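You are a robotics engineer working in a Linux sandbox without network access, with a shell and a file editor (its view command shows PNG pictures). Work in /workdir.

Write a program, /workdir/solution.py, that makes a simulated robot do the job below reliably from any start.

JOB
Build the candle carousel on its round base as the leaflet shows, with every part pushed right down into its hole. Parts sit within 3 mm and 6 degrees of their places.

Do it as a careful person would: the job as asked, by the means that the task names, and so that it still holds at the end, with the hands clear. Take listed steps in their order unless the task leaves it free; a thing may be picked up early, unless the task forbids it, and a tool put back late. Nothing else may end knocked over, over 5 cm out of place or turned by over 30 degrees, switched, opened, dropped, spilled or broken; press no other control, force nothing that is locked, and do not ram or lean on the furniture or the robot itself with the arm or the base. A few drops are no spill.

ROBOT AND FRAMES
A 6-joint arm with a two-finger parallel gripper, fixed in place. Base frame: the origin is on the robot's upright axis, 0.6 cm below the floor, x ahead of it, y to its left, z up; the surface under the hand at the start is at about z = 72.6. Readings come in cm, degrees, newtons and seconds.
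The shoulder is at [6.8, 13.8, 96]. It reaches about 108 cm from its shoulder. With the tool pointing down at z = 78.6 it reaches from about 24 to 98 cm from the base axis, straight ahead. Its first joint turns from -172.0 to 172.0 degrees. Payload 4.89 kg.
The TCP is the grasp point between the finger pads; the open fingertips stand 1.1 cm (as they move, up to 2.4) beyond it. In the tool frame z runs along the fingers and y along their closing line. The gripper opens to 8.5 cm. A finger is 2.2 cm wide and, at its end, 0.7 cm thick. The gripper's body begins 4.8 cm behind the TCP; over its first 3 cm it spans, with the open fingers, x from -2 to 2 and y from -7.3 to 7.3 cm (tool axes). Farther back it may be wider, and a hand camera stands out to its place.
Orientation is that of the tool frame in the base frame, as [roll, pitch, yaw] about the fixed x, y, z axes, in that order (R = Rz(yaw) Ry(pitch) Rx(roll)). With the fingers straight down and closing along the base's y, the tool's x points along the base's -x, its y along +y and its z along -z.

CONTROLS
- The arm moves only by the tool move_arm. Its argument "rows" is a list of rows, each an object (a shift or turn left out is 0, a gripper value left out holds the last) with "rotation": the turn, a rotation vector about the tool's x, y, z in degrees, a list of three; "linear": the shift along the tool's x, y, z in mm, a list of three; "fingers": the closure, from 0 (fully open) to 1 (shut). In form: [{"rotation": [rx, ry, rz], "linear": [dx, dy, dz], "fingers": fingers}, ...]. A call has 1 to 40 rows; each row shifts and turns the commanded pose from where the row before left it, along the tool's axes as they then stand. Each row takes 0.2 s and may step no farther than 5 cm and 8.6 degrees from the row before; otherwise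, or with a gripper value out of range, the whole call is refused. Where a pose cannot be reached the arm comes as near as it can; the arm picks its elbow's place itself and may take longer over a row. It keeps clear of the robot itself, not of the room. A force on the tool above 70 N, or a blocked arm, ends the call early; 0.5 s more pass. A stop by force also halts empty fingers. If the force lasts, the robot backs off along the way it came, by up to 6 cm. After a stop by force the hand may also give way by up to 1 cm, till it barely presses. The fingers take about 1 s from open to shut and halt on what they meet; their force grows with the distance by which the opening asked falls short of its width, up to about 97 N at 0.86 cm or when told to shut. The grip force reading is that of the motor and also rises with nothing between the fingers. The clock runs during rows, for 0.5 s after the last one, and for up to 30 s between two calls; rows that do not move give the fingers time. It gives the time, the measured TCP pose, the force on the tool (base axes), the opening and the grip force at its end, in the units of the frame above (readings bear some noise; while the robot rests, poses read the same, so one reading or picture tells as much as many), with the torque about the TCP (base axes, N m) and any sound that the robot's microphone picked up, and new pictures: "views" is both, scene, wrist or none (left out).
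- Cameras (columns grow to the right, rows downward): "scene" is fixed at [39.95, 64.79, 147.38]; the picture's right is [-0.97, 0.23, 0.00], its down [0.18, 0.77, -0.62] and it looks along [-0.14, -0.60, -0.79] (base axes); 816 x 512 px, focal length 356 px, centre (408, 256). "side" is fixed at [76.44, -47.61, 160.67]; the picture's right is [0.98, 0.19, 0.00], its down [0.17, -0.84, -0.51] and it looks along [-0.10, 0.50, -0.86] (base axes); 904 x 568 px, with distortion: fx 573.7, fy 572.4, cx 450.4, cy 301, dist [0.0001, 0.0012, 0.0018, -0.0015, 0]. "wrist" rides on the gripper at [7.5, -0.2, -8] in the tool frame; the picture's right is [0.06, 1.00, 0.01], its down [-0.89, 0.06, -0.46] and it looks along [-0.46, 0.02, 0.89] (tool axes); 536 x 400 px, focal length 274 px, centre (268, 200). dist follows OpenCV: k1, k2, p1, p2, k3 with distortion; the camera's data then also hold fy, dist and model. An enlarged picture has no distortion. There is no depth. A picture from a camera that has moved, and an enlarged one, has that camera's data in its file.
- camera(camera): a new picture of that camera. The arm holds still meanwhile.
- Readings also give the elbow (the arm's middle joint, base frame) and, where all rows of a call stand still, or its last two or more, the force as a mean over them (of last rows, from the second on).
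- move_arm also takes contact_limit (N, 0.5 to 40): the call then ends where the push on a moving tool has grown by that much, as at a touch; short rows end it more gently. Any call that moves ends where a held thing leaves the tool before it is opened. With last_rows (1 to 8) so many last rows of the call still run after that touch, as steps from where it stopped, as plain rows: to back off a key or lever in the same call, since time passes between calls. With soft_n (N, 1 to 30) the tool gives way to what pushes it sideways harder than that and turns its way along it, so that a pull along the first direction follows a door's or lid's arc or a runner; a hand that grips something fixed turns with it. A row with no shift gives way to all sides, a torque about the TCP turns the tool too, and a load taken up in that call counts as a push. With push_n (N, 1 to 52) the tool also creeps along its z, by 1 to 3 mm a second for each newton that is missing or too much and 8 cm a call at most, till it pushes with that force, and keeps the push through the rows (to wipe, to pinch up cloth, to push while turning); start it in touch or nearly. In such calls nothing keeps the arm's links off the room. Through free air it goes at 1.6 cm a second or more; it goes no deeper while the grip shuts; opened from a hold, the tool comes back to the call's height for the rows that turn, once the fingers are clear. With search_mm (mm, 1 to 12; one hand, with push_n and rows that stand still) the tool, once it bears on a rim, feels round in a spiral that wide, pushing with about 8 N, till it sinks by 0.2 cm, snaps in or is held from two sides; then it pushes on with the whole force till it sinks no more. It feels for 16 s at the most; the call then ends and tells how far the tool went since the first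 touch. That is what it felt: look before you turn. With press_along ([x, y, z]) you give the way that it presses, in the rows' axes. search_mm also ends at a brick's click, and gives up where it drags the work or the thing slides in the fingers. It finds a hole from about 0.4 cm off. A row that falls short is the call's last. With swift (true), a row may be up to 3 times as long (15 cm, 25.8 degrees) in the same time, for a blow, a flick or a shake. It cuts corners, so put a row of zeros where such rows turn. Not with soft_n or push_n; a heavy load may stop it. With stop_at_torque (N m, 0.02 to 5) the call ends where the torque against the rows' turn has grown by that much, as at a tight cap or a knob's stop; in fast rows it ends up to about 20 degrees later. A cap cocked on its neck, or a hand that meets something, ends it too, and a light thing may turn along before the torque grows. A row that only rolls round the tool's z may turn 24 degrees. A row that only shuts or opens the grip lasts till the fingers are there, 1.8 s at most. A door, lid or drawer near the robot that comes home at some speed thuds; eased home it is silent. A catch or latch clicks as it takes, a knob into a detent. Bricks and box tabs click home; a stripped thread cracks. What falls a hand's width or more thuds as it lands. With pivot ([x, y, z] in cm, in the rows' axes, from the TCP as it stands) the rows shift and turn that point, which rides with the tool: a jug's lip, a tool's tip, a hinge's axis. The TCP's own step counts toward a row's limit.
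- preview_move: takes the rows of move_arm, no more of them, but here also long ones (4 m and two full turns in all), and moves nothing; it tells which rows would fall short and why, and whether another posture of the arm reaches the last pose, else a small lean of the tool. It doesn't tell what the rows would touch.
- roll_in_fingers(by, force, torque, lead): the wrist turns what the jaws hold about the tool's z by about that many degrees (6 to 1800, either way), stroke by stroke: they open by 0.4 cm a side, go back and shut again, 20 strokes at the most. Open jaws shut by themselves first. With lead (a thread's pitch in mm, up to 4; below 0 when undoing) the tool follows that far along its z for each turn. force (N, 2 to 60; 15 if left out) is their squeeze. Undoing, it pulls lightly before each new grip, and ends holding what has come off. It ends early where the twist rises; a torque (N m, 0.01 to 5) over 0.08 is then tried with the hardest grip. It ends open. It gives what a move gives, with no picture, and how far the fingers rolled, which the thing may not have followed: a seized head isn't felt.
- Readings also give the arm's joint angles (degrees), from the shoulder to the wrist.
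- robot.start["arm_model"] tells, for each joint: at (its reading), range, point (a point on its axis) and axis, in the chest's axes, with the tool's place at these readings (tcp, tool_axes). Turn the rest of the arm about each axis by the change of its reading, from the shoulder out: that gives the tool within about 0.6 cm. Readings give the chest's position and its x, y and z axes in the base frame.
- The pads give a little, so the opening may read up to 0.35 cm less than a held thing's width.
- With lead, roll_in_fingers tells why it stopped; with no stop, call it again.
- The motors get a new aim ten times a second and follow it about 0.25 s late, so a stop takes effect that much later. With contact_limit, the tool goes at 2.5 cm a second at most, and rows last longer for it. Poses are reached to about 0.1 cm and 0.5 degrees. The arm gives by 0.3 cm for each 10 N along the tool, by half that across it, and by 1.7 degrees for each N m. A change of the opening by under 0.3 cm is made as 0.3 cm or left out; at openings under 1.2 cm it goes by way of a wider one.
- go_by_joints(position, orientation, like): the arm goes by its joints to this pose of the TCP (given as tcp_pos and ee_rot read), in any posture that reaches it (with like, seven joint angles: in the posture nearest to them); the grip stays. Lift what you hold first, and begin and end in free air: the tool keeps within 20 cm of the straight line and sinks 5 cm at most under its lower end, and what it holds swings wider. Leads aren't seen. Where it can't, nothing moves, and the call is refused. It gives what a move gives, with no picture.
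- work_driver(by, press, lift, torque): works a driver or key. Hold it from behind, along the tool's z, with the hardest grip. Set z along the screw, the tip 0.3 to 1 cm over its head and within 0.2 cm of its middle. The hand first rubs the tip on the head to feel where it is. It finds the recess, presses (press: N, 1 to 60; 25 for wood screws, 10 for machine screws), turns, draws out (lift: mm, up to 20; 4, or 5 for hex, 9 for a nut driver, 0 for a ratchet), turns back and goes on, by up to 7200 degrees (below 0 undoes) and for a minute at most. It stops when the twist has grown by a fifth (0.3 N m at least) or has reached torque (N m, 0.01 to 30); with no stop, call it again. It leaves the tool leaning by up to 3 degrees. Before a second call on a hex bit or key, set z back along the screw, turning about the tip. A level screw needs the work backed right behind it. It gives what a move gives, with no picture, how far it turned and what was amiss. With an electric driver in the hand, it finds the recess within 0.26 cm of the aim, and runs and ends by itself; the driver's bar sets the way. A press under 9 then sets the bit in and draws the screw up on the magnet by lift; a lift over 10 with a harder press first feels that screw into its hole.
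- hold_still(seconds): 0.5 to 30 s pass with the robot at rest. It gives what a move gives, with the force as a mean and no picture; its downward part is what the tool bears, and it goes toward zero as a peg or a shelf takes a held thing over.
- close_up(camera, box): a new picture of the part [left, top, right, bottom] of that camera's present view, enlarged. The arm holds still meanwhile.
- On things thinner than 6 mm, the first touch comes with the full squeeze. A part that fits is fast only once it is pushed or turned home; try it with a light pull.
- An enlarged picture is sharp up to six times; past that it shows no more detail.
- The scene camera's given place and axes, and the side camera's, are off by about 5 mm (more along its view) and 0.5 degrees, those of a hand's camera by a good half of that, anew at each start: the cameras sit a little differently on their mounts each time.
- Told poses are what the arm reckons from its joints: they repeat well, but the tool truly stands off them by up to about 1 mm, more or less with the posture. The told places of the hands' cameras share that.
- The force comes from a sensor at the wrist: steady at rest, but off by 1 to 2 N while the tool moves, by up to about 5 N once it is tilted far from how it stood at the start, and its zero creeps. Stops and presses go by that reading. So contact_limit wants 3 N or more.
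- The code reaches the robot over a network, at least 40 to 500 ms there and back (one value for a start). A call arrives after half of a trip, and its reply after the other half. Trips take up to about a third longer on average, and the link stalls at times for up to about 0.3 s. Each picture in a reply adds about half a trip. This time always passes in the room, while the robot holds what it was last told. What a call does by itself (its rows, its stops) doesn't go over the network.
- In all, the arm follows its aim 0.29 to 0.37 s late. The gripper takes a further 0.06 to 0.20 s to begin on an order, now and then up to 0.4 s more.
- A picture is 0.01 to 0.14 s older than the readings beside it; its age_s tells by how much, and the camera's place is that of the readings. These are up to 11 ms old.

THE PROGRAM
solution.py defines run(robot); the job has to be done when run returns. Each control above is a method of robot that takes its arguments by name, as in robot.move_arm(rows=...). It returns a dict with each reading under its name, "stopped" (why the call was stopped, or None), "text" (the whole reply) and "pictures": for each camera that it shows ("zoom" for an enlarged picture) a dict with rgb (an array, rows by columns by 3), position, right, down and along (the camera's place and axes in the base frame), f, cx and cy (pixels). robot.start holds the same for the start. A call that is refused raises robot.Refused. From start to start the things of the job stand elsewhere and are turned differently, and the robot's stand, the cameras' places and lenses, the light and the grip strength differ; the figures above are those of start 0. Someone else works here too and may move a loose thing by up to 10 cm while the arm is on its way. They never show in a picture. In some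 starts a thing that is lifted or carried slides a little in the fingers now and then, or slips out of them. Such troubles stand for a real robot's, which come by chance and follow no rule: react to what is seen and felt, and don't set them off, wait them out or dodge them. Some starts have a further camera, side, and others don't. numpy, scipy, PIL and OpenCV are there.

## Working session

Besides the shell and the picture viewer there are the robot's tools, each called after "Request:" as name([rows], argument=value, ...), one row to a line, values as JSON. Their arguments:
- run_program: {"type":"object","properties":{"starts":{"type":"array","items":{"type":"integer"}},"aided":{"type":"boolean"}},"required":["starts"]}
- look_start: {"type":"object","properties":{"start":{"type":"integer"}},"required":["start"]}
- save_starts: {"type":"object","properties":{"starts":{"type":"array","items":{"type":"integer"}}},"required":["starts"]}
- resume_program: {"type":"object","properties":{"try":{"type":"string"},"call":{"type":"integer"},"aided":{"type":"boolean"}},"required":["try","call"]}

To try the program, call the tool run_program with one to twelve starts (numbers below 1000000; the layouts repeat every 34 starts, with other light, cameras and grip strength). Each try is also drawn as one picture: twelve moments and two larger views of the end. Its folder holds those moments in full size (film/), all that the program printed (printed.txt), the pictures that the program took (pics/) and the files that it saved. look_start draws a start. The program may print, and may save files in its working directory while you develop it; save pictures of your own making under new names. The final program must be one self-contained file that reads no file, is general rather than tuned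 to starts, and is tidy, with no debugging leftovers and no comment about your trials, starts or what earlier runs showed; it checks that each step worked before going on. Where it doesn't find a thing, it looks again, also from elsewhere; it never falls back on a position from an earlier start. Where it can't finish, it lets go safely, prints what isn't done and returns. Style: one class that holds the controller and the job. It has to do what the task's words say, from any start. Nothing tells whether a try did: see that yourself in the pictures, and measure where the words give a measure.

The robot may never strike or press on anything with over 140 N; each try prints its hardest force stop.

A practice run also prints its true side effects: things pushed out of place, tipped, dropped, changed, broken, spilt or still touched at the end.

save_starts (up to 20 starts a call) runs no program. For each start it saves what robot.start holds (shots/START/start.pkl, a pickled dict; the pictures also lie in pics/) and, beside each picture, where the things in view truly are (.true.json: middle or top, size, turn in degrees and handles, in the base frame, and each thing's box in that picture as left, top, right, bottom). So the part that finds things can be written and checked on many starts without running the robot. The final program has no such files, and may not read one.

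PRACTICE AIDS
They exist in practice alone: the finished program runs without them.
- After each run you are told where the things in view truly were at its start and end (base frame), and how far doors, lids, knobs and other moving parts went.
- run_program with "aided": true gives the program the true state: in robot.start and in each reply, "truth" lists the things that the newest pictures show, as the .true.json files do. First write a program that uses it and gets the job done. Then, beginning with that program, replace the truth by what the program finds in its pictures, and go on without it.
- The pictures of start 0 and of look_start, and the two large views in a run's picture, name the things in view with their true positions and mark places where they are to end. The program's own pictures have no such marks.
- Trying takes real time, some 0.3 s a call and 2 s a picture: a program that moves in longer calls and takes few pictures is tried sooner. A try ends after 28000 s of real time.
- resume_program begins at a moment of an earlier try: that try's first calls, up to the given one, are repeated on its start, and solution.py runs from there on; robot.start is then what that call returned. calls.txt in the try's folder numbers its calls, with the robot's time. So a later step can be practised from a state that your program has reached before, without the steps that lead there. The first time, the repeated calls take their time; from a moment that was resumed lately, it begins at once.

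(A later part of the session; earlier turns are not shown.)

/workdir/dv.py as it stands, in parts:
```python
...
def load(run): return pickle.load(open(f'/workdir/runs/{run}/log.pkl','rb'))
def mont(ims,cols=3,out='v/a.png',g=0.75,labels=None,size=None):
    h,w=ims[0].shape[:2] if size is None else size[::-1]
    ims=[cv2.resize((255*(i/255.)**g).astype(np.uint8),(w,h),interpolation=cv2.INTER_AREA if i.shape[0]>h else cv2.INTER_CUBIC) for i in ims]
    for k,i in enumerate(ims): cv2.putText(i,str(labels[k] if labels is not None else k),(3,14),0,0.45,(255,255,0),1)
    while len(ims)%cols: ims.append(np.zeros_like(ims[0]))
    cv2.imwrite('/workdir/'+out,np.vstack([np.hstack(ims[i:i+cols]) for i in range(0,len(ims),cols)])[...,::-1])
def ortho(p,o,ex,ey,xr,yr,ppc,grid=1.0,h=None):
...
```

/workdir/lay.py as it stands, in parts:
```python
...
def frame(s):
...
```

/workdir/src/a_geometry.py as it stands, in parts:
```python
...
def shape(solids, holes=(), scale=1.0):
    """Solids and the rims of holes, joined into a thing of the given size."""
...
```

```bash
cd /workdir && ls && ls runs 2>/dev/null; cat src/a_geometry.py
```

```text
cal0.py
dv.py
h_0.npy
h_34.npy
lay.py
lib0.py
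mont.py
pics
runs
shots
solution.py
src
start0
t1.py
t2.py
tools_sum.py
v
002_start1
004_start0
005_start0
006_start0
006_start34
007_start0
008_start0
009_start0
010_start0
"""Builds the candle carousel: turntable, trees, pillars, cross, candles, hub and vanes, in the leaflet's order.

Every thing is a small solid model. Its pose comes from fitting the model's edges to hand-camera pictures, and
grips and ways are chosen by their clearance in the same models. Lengths are in cm, poses are 4 x 4 matrices.
"""
from functools import lru_cache
from itertools import product
from types import SimpleNamespace as Record

import cv2
import numpy as np
from scipy import ndimage
from scipy.spatial.transform import Rotation

X, Y, Z = np.eye(3)


# ---------------------------------------------------------------- poses

def unit(v):
    return v / np.maximum(np.linalg.norm(v, axis=-1, keepdims=True), 1e-12)


def pose(rotation=np.eye(3), place=(0, 0, 0)):
    rotation, place = np.asarray(rotation), np.asarray(place)
    out = np.zeros(np.broadcast_shapes(rotation.shape[:-2], place.shape[:-1]) + (4, 4))
    out[..., :3, :3], out[..., :3, 3], out[..., 3, 3] = rotation, place, 1
    return out


def shift(place):
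    return pose(place=place)


def spin(vector):
    """The rotation matrix of a rotation vector in radians."""
    vector = np.asarray(vector, float)
    return Rotation.from_rotvec(vector.reshape(-1, 3)).as_matrix().reshape(vector.shape[:-1] + (3, 3))


def turn(axis, degrees):
    return pose(spin(np.radians(degrees)[..., None] * axis))


def rotvec(matrix):
    return Rotation.from_matrix(matrix[..., :3, :3]).as_rotvec()


def inv(at):
    back = np.swapaxes(at[..., :3, :3], -1, -2)
    return pose(back, -(back @ at[..., :3, 3:])[..., 0])


def put(at, points):
    """Points of a thing's own frame, in the frame in which the thing stands at that pose (or those poses)."""
    points = np.asarray(points, float)
    if points.ndim == 1:
        return at[..., :3, :3] @ points + at[..., :3, 3]
    return points @ np.swapaxes(at[..., :3, :3], -1, -2) + at[..., None, :3, 3]


def about(point, motion):
    return shift(point) @ motion @ shift(-np.asarray(point))


def swing(a, b):
    """The least rotation that takes direction a to direction b."""
    a, b = unit(a), unit(b)
    axis = np.cross(a, b)
    return pose(spin(unit(axis) * np.arctan2(np.linalg.norm(axis, axis=-1), np.sum(a * b, -1))[..., None]))


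def angle(a, b):
    return np.degrees(np.arccos(np.clip(np.sum(unit(a) * unit(b), -1), -1, 1)))


def wrap(degrees):
    return (degrees + 180) % 360 - 180


def ring(radius, count, start=0.0, z=0.0):
    a = np.radians(start + np.arange(count) * 360 / count)
    return np.stack([radius * np.cos(a), radius * np.sin(a), np.full(count, z)], 1)


# ---------------------------------------------------------------- solids

EDGE_STEP = 0.12
FOLD, RIDGE, ROUND, RIM = range(4)


def edge_rows(start, end, first, second, sort, step=EDGE_STEP):
    """Samples along straight edges: point, direction, the normals of the two faces, sort of edge, length."""
    rows = []
    for a, b, n, m in zip(*np.broadcast_arrays(start, end, first, second)):
        length = np.linalg.norm(b - a)
        count = int(length / step + 0.937) or 1
        points = a + (b - a) * (np.arange(count)[:, None] + 0.5) / count
        rows.append(np.hstack([points, np.tile([*(b - a) / length, *n, *m, sort, length / count], (count, 1))]))
    return np.vstack(rows)


def outline_distance(outline, cell=0.025, border=1.0):
    """A function that gives the signed distance of points of a plane from a polygon."""
    low = outline.min(0) - border
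    size = np.ceil((outline.max(0) + border - low) / cell).astype(int)
    grid = np.stack(np.meshgrid(*map(np.arange, size), indexing="ij"), -1) * cell + low
    nearest, inside = np.full(size, np.inf), np.zeros(size, bool)
    for a, b in zip(outline, np.roll(outline, -1, 0)):
        along = np.clip((grid - a) @ (b - a) / max((b - a) @ (b - a), 1e-12), 0, 1)
        nearest = np.minimum(nearest, np.linalg.norm(grid - a - along[..., None] * (b - a), axis=-1))
        if a[1] != b[1]:
            crossing = a[0] + (grid[..., 1] - a[1]) * (b[0] - a[0]) / (b[1] - a[1])
            inside ^= ((a[1] > grid[..., 1]) != (b[1] > grid[..., 1])) & (grid[..., 0] < crossing)
    table = np.where(inside, -nearest, nearest)

    def distance(u, v):
        u, v = (u - low[0]) / cell, (v - low[1]) / cell
        i, j = np.clip(u, 0, size[0] - 1), np.clip(v, 0, size[1] - 1)
        return table[(i + 0.5).astype(int), (j + 0.5).astype(int)] + cell * np.hypot(u - i, v - j)
    return distance


def solid(colour, distance, edges, pieces, at):
    at = np.eye(4) if at is None else at
    back = inv(at)
    edges[:, :3] = put(at, edges[:, :3])
    edges[:, 3:12] = (edges[:, 3:12].reshape(-1, 3) @ at[:3, :3].T).reshape(-1, 9)
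    pieces = [put(at, piece) for piece in pieces]
    corners = np.vstack(pieces)
    return Record(colour=colour, distance=lambda p: distance(put(back, p)), edges=edges, pieces=pieces,
                  low=corners.min(0), high=corners.max(0))


def turned(colour, profile, at=None):
    """A body of revolution; the profile lists (radius, height) from the foot to the top."""
    profile = np.array(profile, float)
    whole = np.vstack([[0, profile[0, 1]], profile, [0, profile[-1, 1]]])
    normals = unit(np.diff(whole, axis=0)[:, ::-1] * [1, -1])
    count = int(np.clip(profile[:, 0].max() * 20, 40, 120)) // 4 * 4
    spokes, between = ring(1, count), ring(1, count, 180 / count)
    circles = [r * spokes + z * Z for r, z in profile]
    edges = []
    for i, circle in enumerate(circles):
        below, above = normals[i], normals[i + 1]
        convex, sharp = below[0] * above[1] > below[1] * above[0], below @ above < 0.82
        if convex or sharp:
            edges.append(edge_rows(circle, np.roll(circle, -1, 0), below[0] * between + below[1] * Z,
                                   above[0] * between + above[1] * Z,
                                   FOLD if not convex else RIDGE if sharp else ROUND, 1.0))
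        if i + 1 < len(circles) and abs(above[0]) > 0.05:
            faces = above[0] * between + above[1] * Z
            edges.append(edge_rows(circle, circles[i + 1], faces, np.roll(faces, 1, 0), ROUND))
    flat = lru_cache(None)(lambda: outline_distance(np.vstack([profile, profile[::-1] * [-1, 1]])))
    return solid(colour, lambda p: flat()(np.hypot(p[:, 0], p[:, 1]), p[:, 2]), np.vstack(edges),
                 [np.vstack([a[::2], b[::2]]) for a, b in zip(circles, circles[1:])], at)


def slab(colour, outline, bottom, top, at=None, flat=None, step=EDGE_STEP):
    """A convex outline, anticlockwise, drawn out between two heights."""
    outline = np.array(outline, float)
    lower, upper = (np.c_[outline, np.full(len(outline), z)] for z in (bottom, top))
    sides = unit(np.cross(np.roll(lower, -1, 0) - lower, Z))
    edges = [edge_rows(lower, np.roll(lower, -1, 0), -Z, sides, RIDGE, step),
             edge_rows(upper, np.roll(upper, -1, 0), Z, sides, RIDGE, step),
             edge_rows(lower, upper, sides, np.roll(sides, 1, 0), RIDGE if len(outline) == 4 else ROUND, step)]
    table = lru_cache(None)(lambda: flat or outline_distance(outline))

    def distance(p):
        return corner_distance(table()(p[:, 0], p[:, 1]), np.maximum(bottom - p[:, 2], p[:, 2] - top))
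    return solid(colour, distance, np.vstack(edges), [np.vstack([lower, upper])], at)


def corner_distance(a, b):
    return np.hypot(np.maximum(a, 0), np.maximum(b, 0)) + np.minimum(np.maximum(a, b), 0)


def box(colour, x0, x1, y0, y1, z0, z1, at=None):
    return slab(colour, [(x0, y0), (x1, y0), (x1, y1), (x0, y1)], z0, z1, at,
                lambda x, y: corner_distance(np.maximum(x0 - x, x - x1), np.maximum(y0 - y, y - y1)),
                max(EDGE_STEP, max(x1 - x0, y1 - y0, z1 - z0) / 50))


def rounded(corners):
    """An outline from corners (x, y, radius)."""
    corners, points = np.array(corners, float), []
    for before, (*corner, radius), after in zip(np.roll(corners, 1, 0), corners, np.roll(corners, -1, 0)):
        a, b = unit(before[:2] - corner), unit(after[:2] - corner)
        half = np.arccos(a @ b) / 2
        centre = corner + unit(a + b) * radius / np.sin(half)
        first, last = (corner + side * radius / np.tan(half) - centre for side in (a, b))
        points += [centre + radius * unit(first + (last - first) * t) for t in np.linspace(0, 1, 7 if radius else 1)]
    return points


def rim(outline, facing=Z):
    """The edge of a hole in a face."""
    following = np.roll(outline, -1, 0)
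    walls = unit(np.cross(Z, following - outline))
    return edge_rows(outline, following, facing, walls, RIM)


def shape(solids, holes=(), scale=1.0):
    """Solids and the rims of holes, joined into a thing of the given size."""
    edges = np.vstack([np.c_[s.edges, np.full(len(s.edges), COLOURS.index(s.colour))] for s in solids]
                      + [np.c_[hole, np.zeros(len(hole))] for hole in holes])
    corners = np.vstack([piece for s in solids for piece in s.pieces]) * scale
    low, high = corners.min(0), corners.max(0)
    return Record(solids=solids, scale=scale, low=low, high=high, middle=(low + high) / 2, corners=corners,
                  radius=np.linalg.norm(corners - (low + high) / 2, axis=1).max(),
                  points=edges[:, :3] * scale, along=edges[:, 3:6], first=edges[:, 6:9], second=edges[:, 9:12],
                  sort=edges[:, 12].astype(int), length=edges[:, 13] * scale, colour=edges[:, 14].astype(int))


def distance_to(things, points, limit):
    """Signed distances of points from the nearest of the things; exact up to the limit."""
    flat = points.reshape(-1, 3)
    limit = np.broadcast_to(limit, points.shape[:-1]).ravel()
    nearest = limit.astype(float)
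    if not len(flat):
        return nearest.reshape(points.shape[:-1])
    low, high, most = flat.min(0), flat.max(0), limit.max()
    squares = np.einsum("ij,ij->i", flat, flat)
    for thing in things:
        form = thing.shape
        middle = put(thing.pose, form.middle)
        if np.linalg.norm(middle - np.clip(middle, low, high)) > form.radius + most:
            continue
        near = np.flatnonzero(squares - flat @ (2 * middle) + middle @ middle < (form.radius + limit) ** 2)
        own = (flat[near] - thing.pose[:3, 3]) @ thing.pose[:3, :3] / form.scale
        (x, y, z), margin = own.T.copy(), limit[near] / form.scale
        for s in form.solids:
            outside = np.maximum(s.low[2] - z, z - s.high[2])
            for column, axis in ((x, 0), (y, 1)):
                outside = np.maximum(outside, np.maximum(s.low[axis] - column, column - s.high[axis]))
            close = np.flatnonzero(outside < margin)
            if len(close):
                nearest[near[close]] = np.minimum(nearest[near[close]], s.distance(own[close]) * form.scale)
    return nearest.reshape(points.shape[:-1])


def in_sight(things, points, eye):
    """Which of the points can be seen from the eye, past the things."""
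    way = eye - points
    length = np.linalg.norm(way, axis=1)
    way /= length[:, None]
    gone, seen = np.full(len(points), 0.15), np.ones(len(points), bool)
    going = np.arange(len(points))
    for step in range(22):
        free = distance_to(things, points[going] + way[going] * gone[going, None], 3.0)
        seen[going[free < 0]] = False
        gone[going] += np.maximum(free, 0) + 0.12 + 0.02 * step
        going = going[(free >= 0) & (gone[going] < length[going] - 1)]
        if not len(going):
            break
    return seen
```

```bash
cd /workdir && cat lib0.py dv.py cal0.py t2.py lay.py
```

```text
import numpy as np, cv2, pickle, json
from scipy.spatial.transform import Rotation as Rot
def Rof(e): return Rot.from_euler('xyz',e,degrees=True).as_matrix()
def down(yaw,tilt=0):
    # tool x points along heading yaw (deg); tilt about tool y
    c,s=np.cos(np.radians(yaw)),np.sin(np.radians(yaw))
    R=np.array([[c,s,0],[s,-c,0],[0,0,-1.]])
    return R@Rot.from_euler('y',tilt,degrees=True).as_matrix()
class A:
    def __init__(s,robot):
        s.r=robot; s.last=robot.start
        if len(s.last['pictures'])<3:
            print(list(s.last.keys()))
            for c in ('wrist','side'): s.last['pictures'].update(robot.camera(camera=c)['pictures'])
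        s.p=np.array(s.last['tcp_pos'],float); s.R=Rof(s.last['ee_rot']); s.n=0
    def rows(s,p,R,step=4.0,ang=8.0):
        rv=Rot.from_matrix(s.R.T@R).as_rotvec()
        n=max(1,int(np.ceil(max(np.linalg.norm(p-s.p)/step,np.degrees(np.linalg.norm(rv))/ang))))
        out=[];Rc=s.R.copy();d=(p-s.p)/n
        for i in range(n):
            out.append({'linear':(Rc.T@d*10).tolist(),'rotation':np.degrees(rv/n).tolist()})
            Rc=Rc@Rot.from_rotvec(rv/n).as_matrix()
        return out
    def go(s,p,R=None,step=4.0,ang=8.0,**k):
        p=np.array(p,float); R=s.R if R is None else R
        s.p=np.array(s.last['tcp_pos'],float); s.R=Rof(s.last['ee_rot'])
        rows=s.rows(p,R,step,ang)
        for i in range(0,len(rows),40):
            s.last=s.r.move_arm(rows=rows[i:i+40],**k)
        s.p,s.R=p,R
        if s.last['stopped']:
            s.p=np.array(s.last['tcp_pos'],float); s.R=Rof(s.last['ee_rot'])
        print('go',np.round(p,2),s.last['tcp_pos'],s.last['ee_rot'],s.last['ft_force'],s.last['stopped'],s.last['clock'])
        return s.last
    def grip(s,f):
        s.last=s.r.move_arm(rows=[{'fingers':f}])
        print('grip',f,s.last['finger_gap'],s.last['grip_force'],s.last['ft_force'],s.last['tcp_pos'],s.last['clock'])
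        return s.last
def proj(c,P):
    d=np.array(P,float)-c['position']
    return np.stack([c['cx']+c['f']*(d@c['right'])/(d@c['along']),c['cy']+c['f']*(d@c['down'])/(d@c['along'])],-1)
def zoom(robot,cam,P,size,camera='wrist'):
    u=proj(cam,P); d=(np.array(P,float)-cam['position'])@cam['along']
    H,W=cam['rgb'].shape[:2]
    h=min(H,max(size*cam['f']/d,H/6)); w=h*W/H
    l=np.clip(u[0]-w/2,0,W-w); t=np.clip(u[1]-h/2,0,H-h)
    return robot.close_up(camera=camera,box=[float(l),float(t),float(l+w),float(t+h)])['pictures']['zoom']
def look_pose(P,dist,yaw,tilt,v=-0.25):
    # tool pose so that the wrist camera sees P at given distance, a bit above the picture centre
    R=down(yaw,tilt)
    al=np.array([-0.46,0,0.89])+v*np.array([-0.89,0,-0.46]); al/=np.linalg.norm(al)
    return np.array(P,float)-R@(np.array([7.5,0,-8])+al*dist),R
def still(a,n=2):
    a.last=a.r.move_arm(rows=[{'linear':[0,0,0]}]*n); return a.last
def wcam(a):
    st=a.r.start; c=st['pictures']['wrist']; R0=Rof(st['ee_rot']); p0=np.array(st['tcp_pos'])
    M=Rof(a.last['ee_rot'])@R0.T; d=dict(c)
    d['position']=M@(c['position']-p0)+a.last['tcp_pos']
    for k in ('right','down','along'): d[k]=M@c[k]
    return d
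LOG=[]
def shot(a,P,size,tag,camera='wrist'):
    c=wcam(a) if camera=='wrist' else a.r.start['pictures'][camera]
    u=proj(c,P); d=(np.array(P,float)-c['position'])@c['along']
    H,W=c['rgb'].shape[:2]
    h=min(H,max(size*c['f']/d,H/6)); w=h*W/H
    l=np.clip(u[0]-w/2,0,W-w); t=np.clip(u[1]-h/2,0,H-h)
    r=a.r.close_up(camera=camera,box=[float(l),float(t),float(l+w),float(t+h)])
    LOG.append(dict(tag=tag,pic=r['pictures']['zoom'],camera=camera,truth=r.get('truth'),last={k:v for k,v in a.last.items() if k!='pictures'}))
    return r
def dump(): pickle.dump(LOG,open('log.pkl','wb'))
def show_pose(a,ang=0):
    s=a.r.start['pictures']['side']
    P=np.array([70,-20,115.])
    al=P-s['position']; al/=np.linalg.norm(al)
    z=np.cross(al,s['right']); z/=np.linalg.norm(z); z*=-np.sign(z[2])
    x=-al; return P,np.stack([x,np.cross(z,x),z],1)@Rot.from_euler('z',ang,degrees=True).as_matrix()
def tr(a,name):
    r=a.r.camera(camera='side')
    for t in r['truth']['things'] if isinstance(r['truth'],dict) else r['truth']:
        if name in t['name']: print('  T',t['name'],t['centre'],t['yaw'],t['tilt'],t['foot_top_z'])
def brief(r):
    print('  |'.join(l for l in r['text'].split('\n') if not l.startswith(('chest','elbow','joint'))))
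def sync(a):
    a.p=np.array(a.last['tcp_pos'],float)
import pickle,numpy as np,cv2
def load(run): return pickle.load(open(f'/workdir/runs/{run}/log.pkl','rb'))
def mont(ims,cols=3,out='v/a.png',g=0.75,labels=None,size=None):
    h,w=ims[0].shape[:2] if size is None else size[::-1]
    ims=[cv2.resize((255*(i/255.)**g).astype(np.uint8),(w,h),interpolation=cv2.INTER_AREA if i.shape[0]>h else cv2.INTER_CUBIC) for i in ims]
    for k,i in enumerate(ims): cv2.putText(i,str(labels[k] if labels is not None else k),(3,14),0,0.45,(255,255,0),1)
    while len(ims)%cols: ims.append(np.zeros_like(ims[0]))
    cv2.imwrite('/workdir/'+out,np.vstack([np.hstack(ims[i:i+cols]) for i in range(0,len(ims),cols)])[...,::-1])
def ortho(p,o,ex,ey,xr,yr,ppc,grid=1.0,h=None):
    from cal0 import pr
    xs=np.arange(xr[0],xr[1],1/ppc); ys=np.arange(yr[0],yr[1],1/ppc)
    P=np.array(o)+xs[None,:,None]*ex+ys[:,None,None]*ey
    u=pr(p,P,h).astype(np.float32)
    im=cv2.remap(p['rgb'],u[...,0],u[...,1],cv2.INTER_CUBIC); im=(255*(im/255.)**0.55).astype(np.uint8)
    if grid:
        ov=im.copy()
        for x in np.arange(np.ceil(xr[0]/grid)*grid,xr[1],grid):
            c=int(round((x-xr[0])*ppc)); cv2.line(ov,(c,0),(c,len(ys)),(0,255,255) if abs(x)>1e-6 else (255,0,0),1)
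        for y in np.arange(np.ceil(yr[0]/grid)*grid,yr[1],grid):
            c=int(round((y-yr[0])*ppc)); cv2.line(ov,(0,c),(len(xs),c),(0,255,255) if abs(y)>1e-6 else (255,0,0),1)
        im=cv2.addWeighted(im,0.72,ov,0.28,0)
        for x in np.arange(np.ceil(xr[0]/grid)*grid,xr[1],grid): cv2.putText(im,'%g'%round(x,2),(int((x-xr[0])*ppc)+1,len(ys)-4),0,0.35,(255,255,0),1)
        for y in np.arange(np.ceil(yr[0]/grid)*grid,yr[1],grid): cv2.putText(im,'%g'%round(y,2),(1,int((y-yr[0])*ppc)-1),0,0.35,(255,255,0),1)
    return im
def save(ims,out='v/a.png'):
    H=max(i.shape[0] for i in ims)
    cv2.imwrite('/workdir/'+out,np.hstack([np.pad(i,((0,H-i.shape[0]),(0,4),(0,0))) for i in ims])[...,::-1])
def Rof(e):
    from scipy.spatial.transform import Rotation as Rot
    return Rot.from_euler('xyz',e,degrees=True).as_matrix()
from dv import *
from scipy.spatial.transform import Rotation as Rot
from scipy.optimize import least_squares
import sys
def camRT(p,h=None):
    R=np.stack([p['right'],p['down'],p['along']],1); u,_,v=np.linalg.svd(R); R=u@v; t=np.array(p['position'],float)
    if h is not None: t=t+R@h[:3]; R=R@Rot.from_rotvec(h[3:6]).as_matrix()
    return R,t
def pr(p,P,h=None):
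    R,t=camRT(p,h); q=(P-t)@R
    f=p['f']*(1+h[6] if h is not None and len(h)>6 else 1)
    o=h[7] if h is not None and len(h)>7 else -0.5
    return q[...,:2]/q[...,2:]*f+[p['cx']+o,p['cy']+o]
def edges(img,u,n,L):
    d=np.arange(-L-1,L+1.01,0.5)
    xy=(u[:,None]+n[:,None]*d[None,:,None]).astype(np.float32)
    s=cv2.remap(img,xy[...,0],xy[...,1],cv2.INTER_CUBIC,borderMode=cv2.BORDER_REPLICATE)
    g=np.linalg.norm(s[:,2:]-s[:,:-2],axis=2); d=d[1:-1]
    i=g[:,1:-1].argmax(1)+1; k=np.arange(len(u))
    a,b,c=g[k,i-1],g[k,i],g[k,i+1]
    off=d[i]+0.25*(a-c)/np.minimum(a-2*b+c,-1e-6)
    H,W=img.shape[:2]
    ok=(u[:,0]>L+2)&(u[:,0]<W-L-3)&(u[:,1]>L+2)&(u[:,1]<H-L-3)&(b>4)&(b>=a)&(b>=c)
    return off,ok
def circles(x):
    bx,by,bz,yaw,R,rh,ah,rc,zc,ri,rcup,af,zf,ao,ai,zt=x
    C=[(0,0,0,R),(0,0,zc,rc),(0,0,zc,ri)]
    for k in range(4):
        a=yaw+k*np.pi/2
        C+=[(rh*np.cos(a+np.pi/4),rh*np.sin(a+np.pi/4),0,ah)]
        C+=[(rcup*np.cos(a),rcup*np.sin(a),z,r) for z,r in ((zf,af),(zt,ao),(zt,ai))]
    t=np.linspace(0,2*np.pi,48,endpoint=False); e=np.stack([np.cos(t),np.sin(t),0*t],1)
    P=np.concatenate([np.array(c[:3])+e*c[3] for c in C])+[bx,by,bz]
    T=np.tile(np.stack([-np.sin(t),np.cos(t),0*t],1),(len(C),1))
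    return P,T
if __name__=='__main__':
  for run in ('006_start0','006_start34'):
    A=load(run); pics=[a['pic'] for a in A]
    ims=[cv2.GaussianBlur(p['rgb'].astype(np.float32),(0,0),0.7) for p in pics]
    x=np.array([69,4.5,75.2,np.radians(25),10.6,6.65,0.58,1.43,0.8,0.42,8.7,1.55,0.1,1.0,0.72,1.6]); h=np.zeros(8); h[7]=-0.5
    # start from the dark holes
    obs=[]
    for j in range(0,len(pics),2):
        g=cv2.GaussianBlur(ims[j][...,0],(0,0),2); m=(g<0.55*cv2.medianBlur(g.astype(np.uint8),51)).astype(np.uint8)
        n,l,st,ce=cv2.connectedComponentsWithStats(m)
        for k in range(4):
            P=circles(x)[0].reshape(-1,48,3).mean(1)[3+4*k]; u=pr(pics[j],P); d=np.linalg.norm(ce[1:]-u,axis=1)
            if d.min()<25: obs.append((j,3+4*k,ce[1+d.argmin()]))
    def f0(v):
        xx=x.copy(); xx[[0,1,2,3,5]]=v[:5]; P=circles(xx)[0].reshape(-1,48,3).mean(1)
        return np.concatenate([pr(pics[j],P[k],v[5:])-u for j,k,u in obs])
    r=least_squares(f0,np.r_[x[[0,1,2,3,5]],h[:6]],loss='soft_l1'); x[[0,1,2,3,5]]=r.x[:5]; h[:6]=r.x[5:]; print(r.x.round(3),np.abs(r.fun).mean())
    for L in (5,4,3,3,2,2):
        P,T=circles(x); cor=[]
        for p,im in zip(pics,ims):
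            u=pr(p,P,h); t=pr(p,P+0.01*T,h)-u; n=np.stack([t[:,1],-t[:,0]],1); n/=np.linalg.norm(n,axis=1)[:,None]
            off,ok=edges(im,u,n,L*(1.5 if p['f']>800 else 1)); cor.append((ok,(u+n*off[:,None])[ok],n[ok]))
        def f(v):
            P,_=circles(v[:16]); return np.concatenate([((pr(p,P[ok],v[16:])-u)*n).sum(1) for p,(ok,u,n) in zip(pics,cor)])
        r=least_squares(f,np.r_[x,h],loss='cauchy',f_scale=0.2*L,x_scale='jac',max_nfev=15); x=r.x[:16]; h=r.x[16:]
    np.set_printoptions(suppress=True,linewidth=200)
    print(x.round(3),np.degrees(x[3]),h.round(4),np.median(np.abs(r.fun)))
    P,_=circles(x); out=[]
    for j,(p,(ok,u,n)) in enumerate(zip(pics,cor)):
        r=least_squares(lambda d:((pr(p,P[ok]+[d[0],d[1],0],h)-u)*n).sum(1),[0,0],loss='cauchy',f_scale=0.4)
        print(j,(r.x*10).round(2),np.median(np.abs(r.fun)).round(2),end=' | ')
        im=cv2.resize(p['rgb'],None,fx=2,fy=2,interpolation=cv2.INTER_CUBIC)
        for q in pr(p,P,h): cv2.circle(im,tuple(np.round((q*2+0.5)*8).astype(int)),4,(0,255,0),-1,cv2.LINE_AA,3)
        out.append(im)
    print(); np.save(f'h_{run[9:]}.npy',h)
  mont([out[i] for i in (0,1,10,11)],2,size=(900,672))
import re,numpy as np
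exec(open('src/a_geometry.py').read())
def ik(T):
    z=T[...,:3,2]; W=T[...,:3,3]-24.2*z-[6,0,96]
    r=np.hypot(W[...,0],W[...,1]); q1=np.arctan2(W[...,1],W[...,0])-np.arcsin(13.4/r)
    u=np.array([np.cos(q1),np.sin(q1),0]); v=np.cross(Z,u)
    q5=np.arccos(z@v); w=unit(np.cross(z,v)); phi=np.arctan2(w@u,w[2])
    K=W-10*w; a,b=K@u,K[2]; c=(a*a+b*b-42.5**2-39.2**2)/(2*42.5*39.2); q3=np.arccos(np.clip(c,-1,1))
    q2=np.arctan2(a,b)-np.arctan2(39.2*np.sin(q3),42.5+39.2*np.cos(q3)); q4=q2+q3+np.pi/2-phi
    x=T[:3,0]; q6=np.arctan2(np.cross(-w,x)@z,-w@x)
    return np.degrees([q1,q2,q3,q4,q5,q6]).round(1)
from dv import *
for a in load('010_start0')[::2]:
    l=a['last']; print(a['tag'],ik(pose(Rof(l['ee_rot']),l['tcp_pos'])),l['joint angles'],[x[:200] for x in l['text'].split('\n') if 'short' in x])
import pickle,json,glob,os,numpy as np
def truth(s):
    T={}
    for f in glob.glob(f'shots/{s}/pics/*.true.json'):
        for t in json.load(open(f))['things']:
            T[(t['name'],tuple(t['centre']))]=t
    names={}
    for (n,c),t in T.items(): names.setdefault(n,[]).append(t)
    return names
def frame(s):
    N=truth(s); tt=np.array(N['carousel turntable'][0]['centre'][:2]); k=N['carousel turntable'][0]['size'][2]/19.4
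    P=np.array([t['centre'][:2] for t in N['turned pillar']])-tt
    ref=np.array([(87.1,-14.4),(92.3,-11.3),(89.9,-19.0),(95.1,-15.8)])-[87,-4.5]
    a=[]
    for p in P:
        for r in ref:
            if abs(np.linalg.norm(p)/k-np.linalg.norm(r))<0.25: a.append(np.arctan2(p[1],p[0])-np.arctan2(r[1],r[0]))
    a=np.median(np.unwrap(a))+np.radians(31.4)
    z=N['carousel turntable'][0]['foot_top_z'][0]-0.28*k
    return np.r_[tt,z],a,k,N
if __name__=='__main__':
  for s in sorted(int(x) for x in os.listdir('shots')):
    if not os.path.exists(f'shots/{s}/start.pkl'): continue
    o,a,k,N=frame(s); R=np.array([[np.cos(a),-np.sin(a),0],[np.sin(a),np.cos(a),0],[0,0,1]])
    f=lambda t:(np.array(t['centre'])-o)@R/k
    print(s,'a%.0f k%.3f z%.1f'%(np.degrees(a),k,o[2]),'rob',np.round((np.array([6,0,0])-o)@R/k)[:2], end=' ')
    for n in ['turned pillar','carousel cross','vane hub','wooden vane']:
        print(n.split()[1][0].upper(),' '.join('(%.0f,%.0f,%.1f%s)'%(*f(t),' t%d'%t['tilt'] if t['tilt'] else '') for t in N.get(n,[])),end=' ')
    print([ (n,t['tilt']) for n in ['thin candle','small turned tree'] for t in N[n] if t['tilt']])
```

View /workdir/start0/pics/000_side.png

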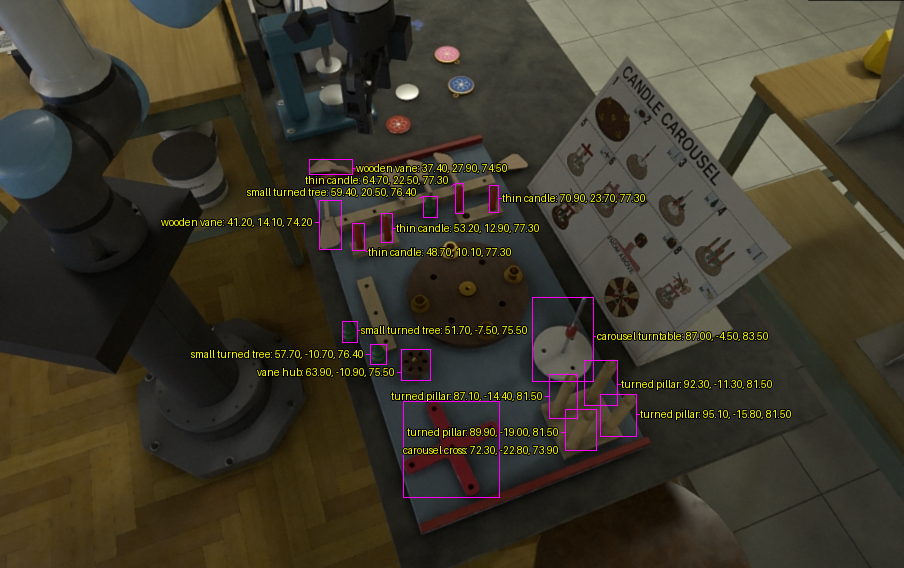

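```bash
cd /workdir && cat > q1.py <<'E'
from dv import *
from lay import *
import os
ims=[];lab=[]
for s in sorted(int(x) for x in os.listdir('shots')):
    if not os.path.exists(f'shots/{s}/start.pkl'): continue
    st=pickle.load(open(f'shots/{s}/start.pkl','rb'))
    o,a,k,N=frame(s); R=np.array([[np.cos(a),-np.sin(a),0],[np.sin(a),np.cos(a),0],[0,0,1]])
    o=o-R@np.array([10,-16.9,0])*k
    best=None
    for n,p in st['pictures'].items():
        c=o+R@np.array([26,0,13]); d=p['position']-c; nrm=R@np.array([-0.85,0,0.5]); sc=d@nrm/np.linalg.norm(d)**2*p['f']
        from cal0 import pr
        u=pr(p,c); H,W=p['rgb'].shape[:2]
        if not(0<u[0]<W and 0<u[1]<H): continue
        if best is None or sc>best[0]: best=(sc,p)
    if best is None: continue
    t=np.radians(25)
    im=ortho(best[1],o+R@np.array([20.7*k,0,-0.87]),R@np.array([0,-1,0]),-R@np.array([np.sin(t),0,np.cos(t)]),(-26,26),(-46,3),5,grid=0)
    ims.append(im);lab.append(s)
print(lab)
mont(ims[:18],6,g=1,labels=lab); mont(ims[18:],6,g=1,labels=lab[18:],out='v/b.png')
E
python3 q1.py
```

```text
[0, 1, 2, 3, 4, 5, 6, 7, 8, 9, 10, 11, 12, 13, 14, 15, 18, 19, 20, 21, 22, 23, 24, 25, 26, 27, 28, 29, 30, 31, 32, 33, 34, 35, 36, 50]
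numpy/_core/fromnumeric.py:3860: RuntimeWarning: Mean of empty slice.
  return _methods._mean(a, axis=axis, dtype=dtype,
numpy/_core/_methods.py:144: RuntimeWarning: invalid value encountered in scalar divide
  ret = ret.dtype.type(ret / rcount)
```

View /workdir/v/a.png

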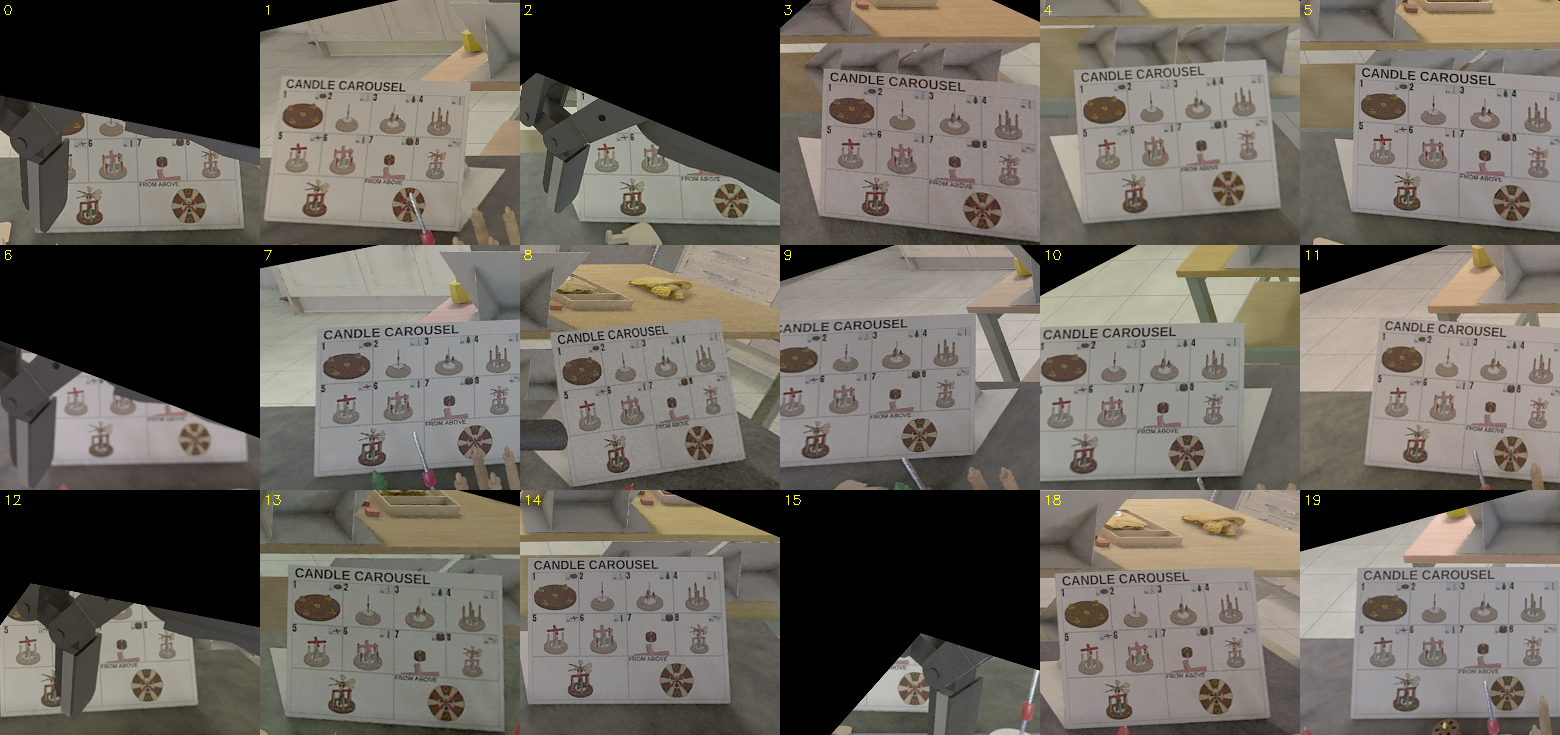

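View /workdir/v/b.png

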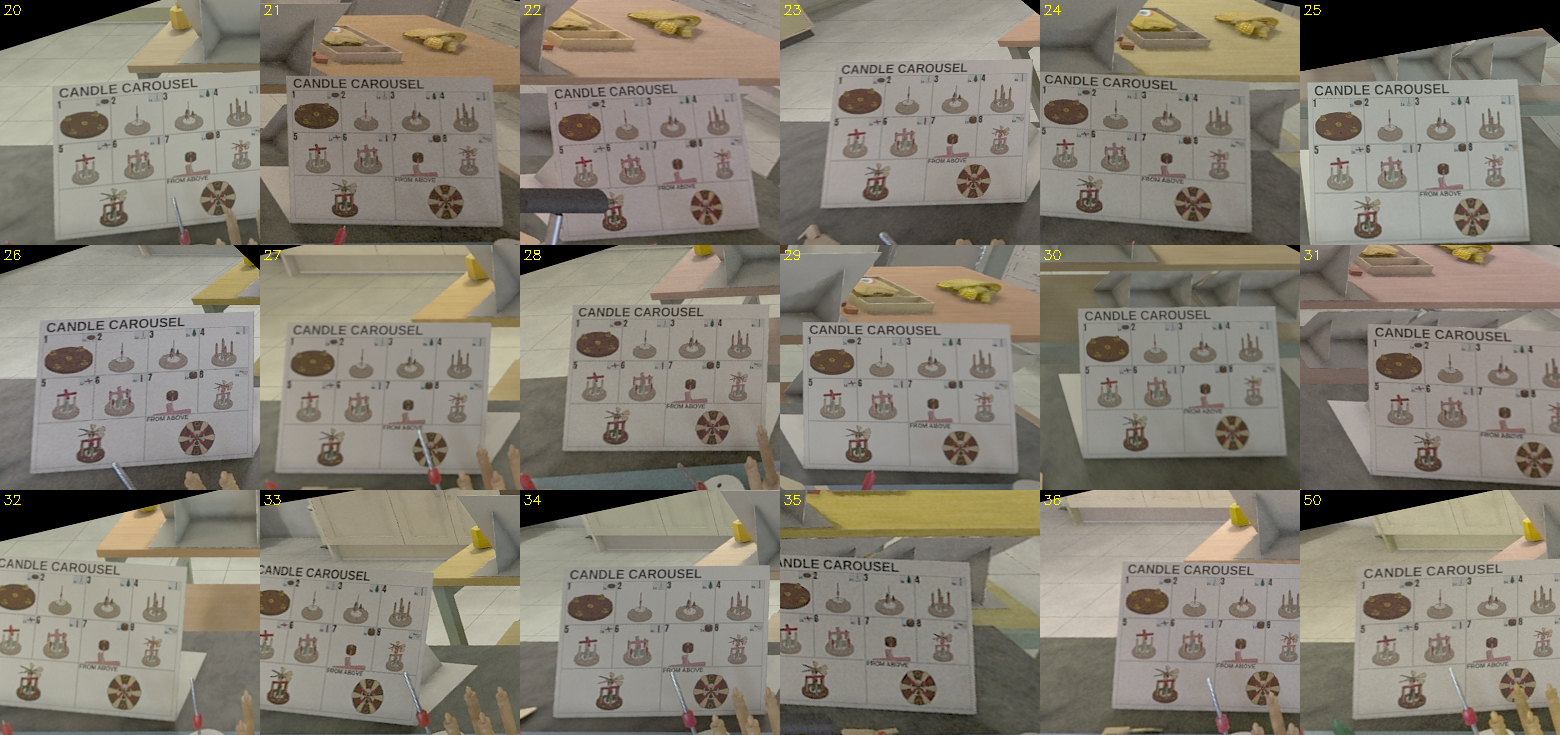

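```bash
cd /workdir && cat > q2.py <<'E'
from dv import *
A=load('010_start0'); mont([a['pic']['rgb'] for a in A],6,size=(300,224),labels=[f"{i} {a['tag']}" for i,a in enumerate(A)])
A=load('009_start0'); mont([a['pic']['rgb'] for a in A],6,size=(300,224),labels=[f"{i} {a['tag']}" for i,a in enumerate(A)],out='v/b.png')
E
python3 q2.py
```

```text
(no output)
```

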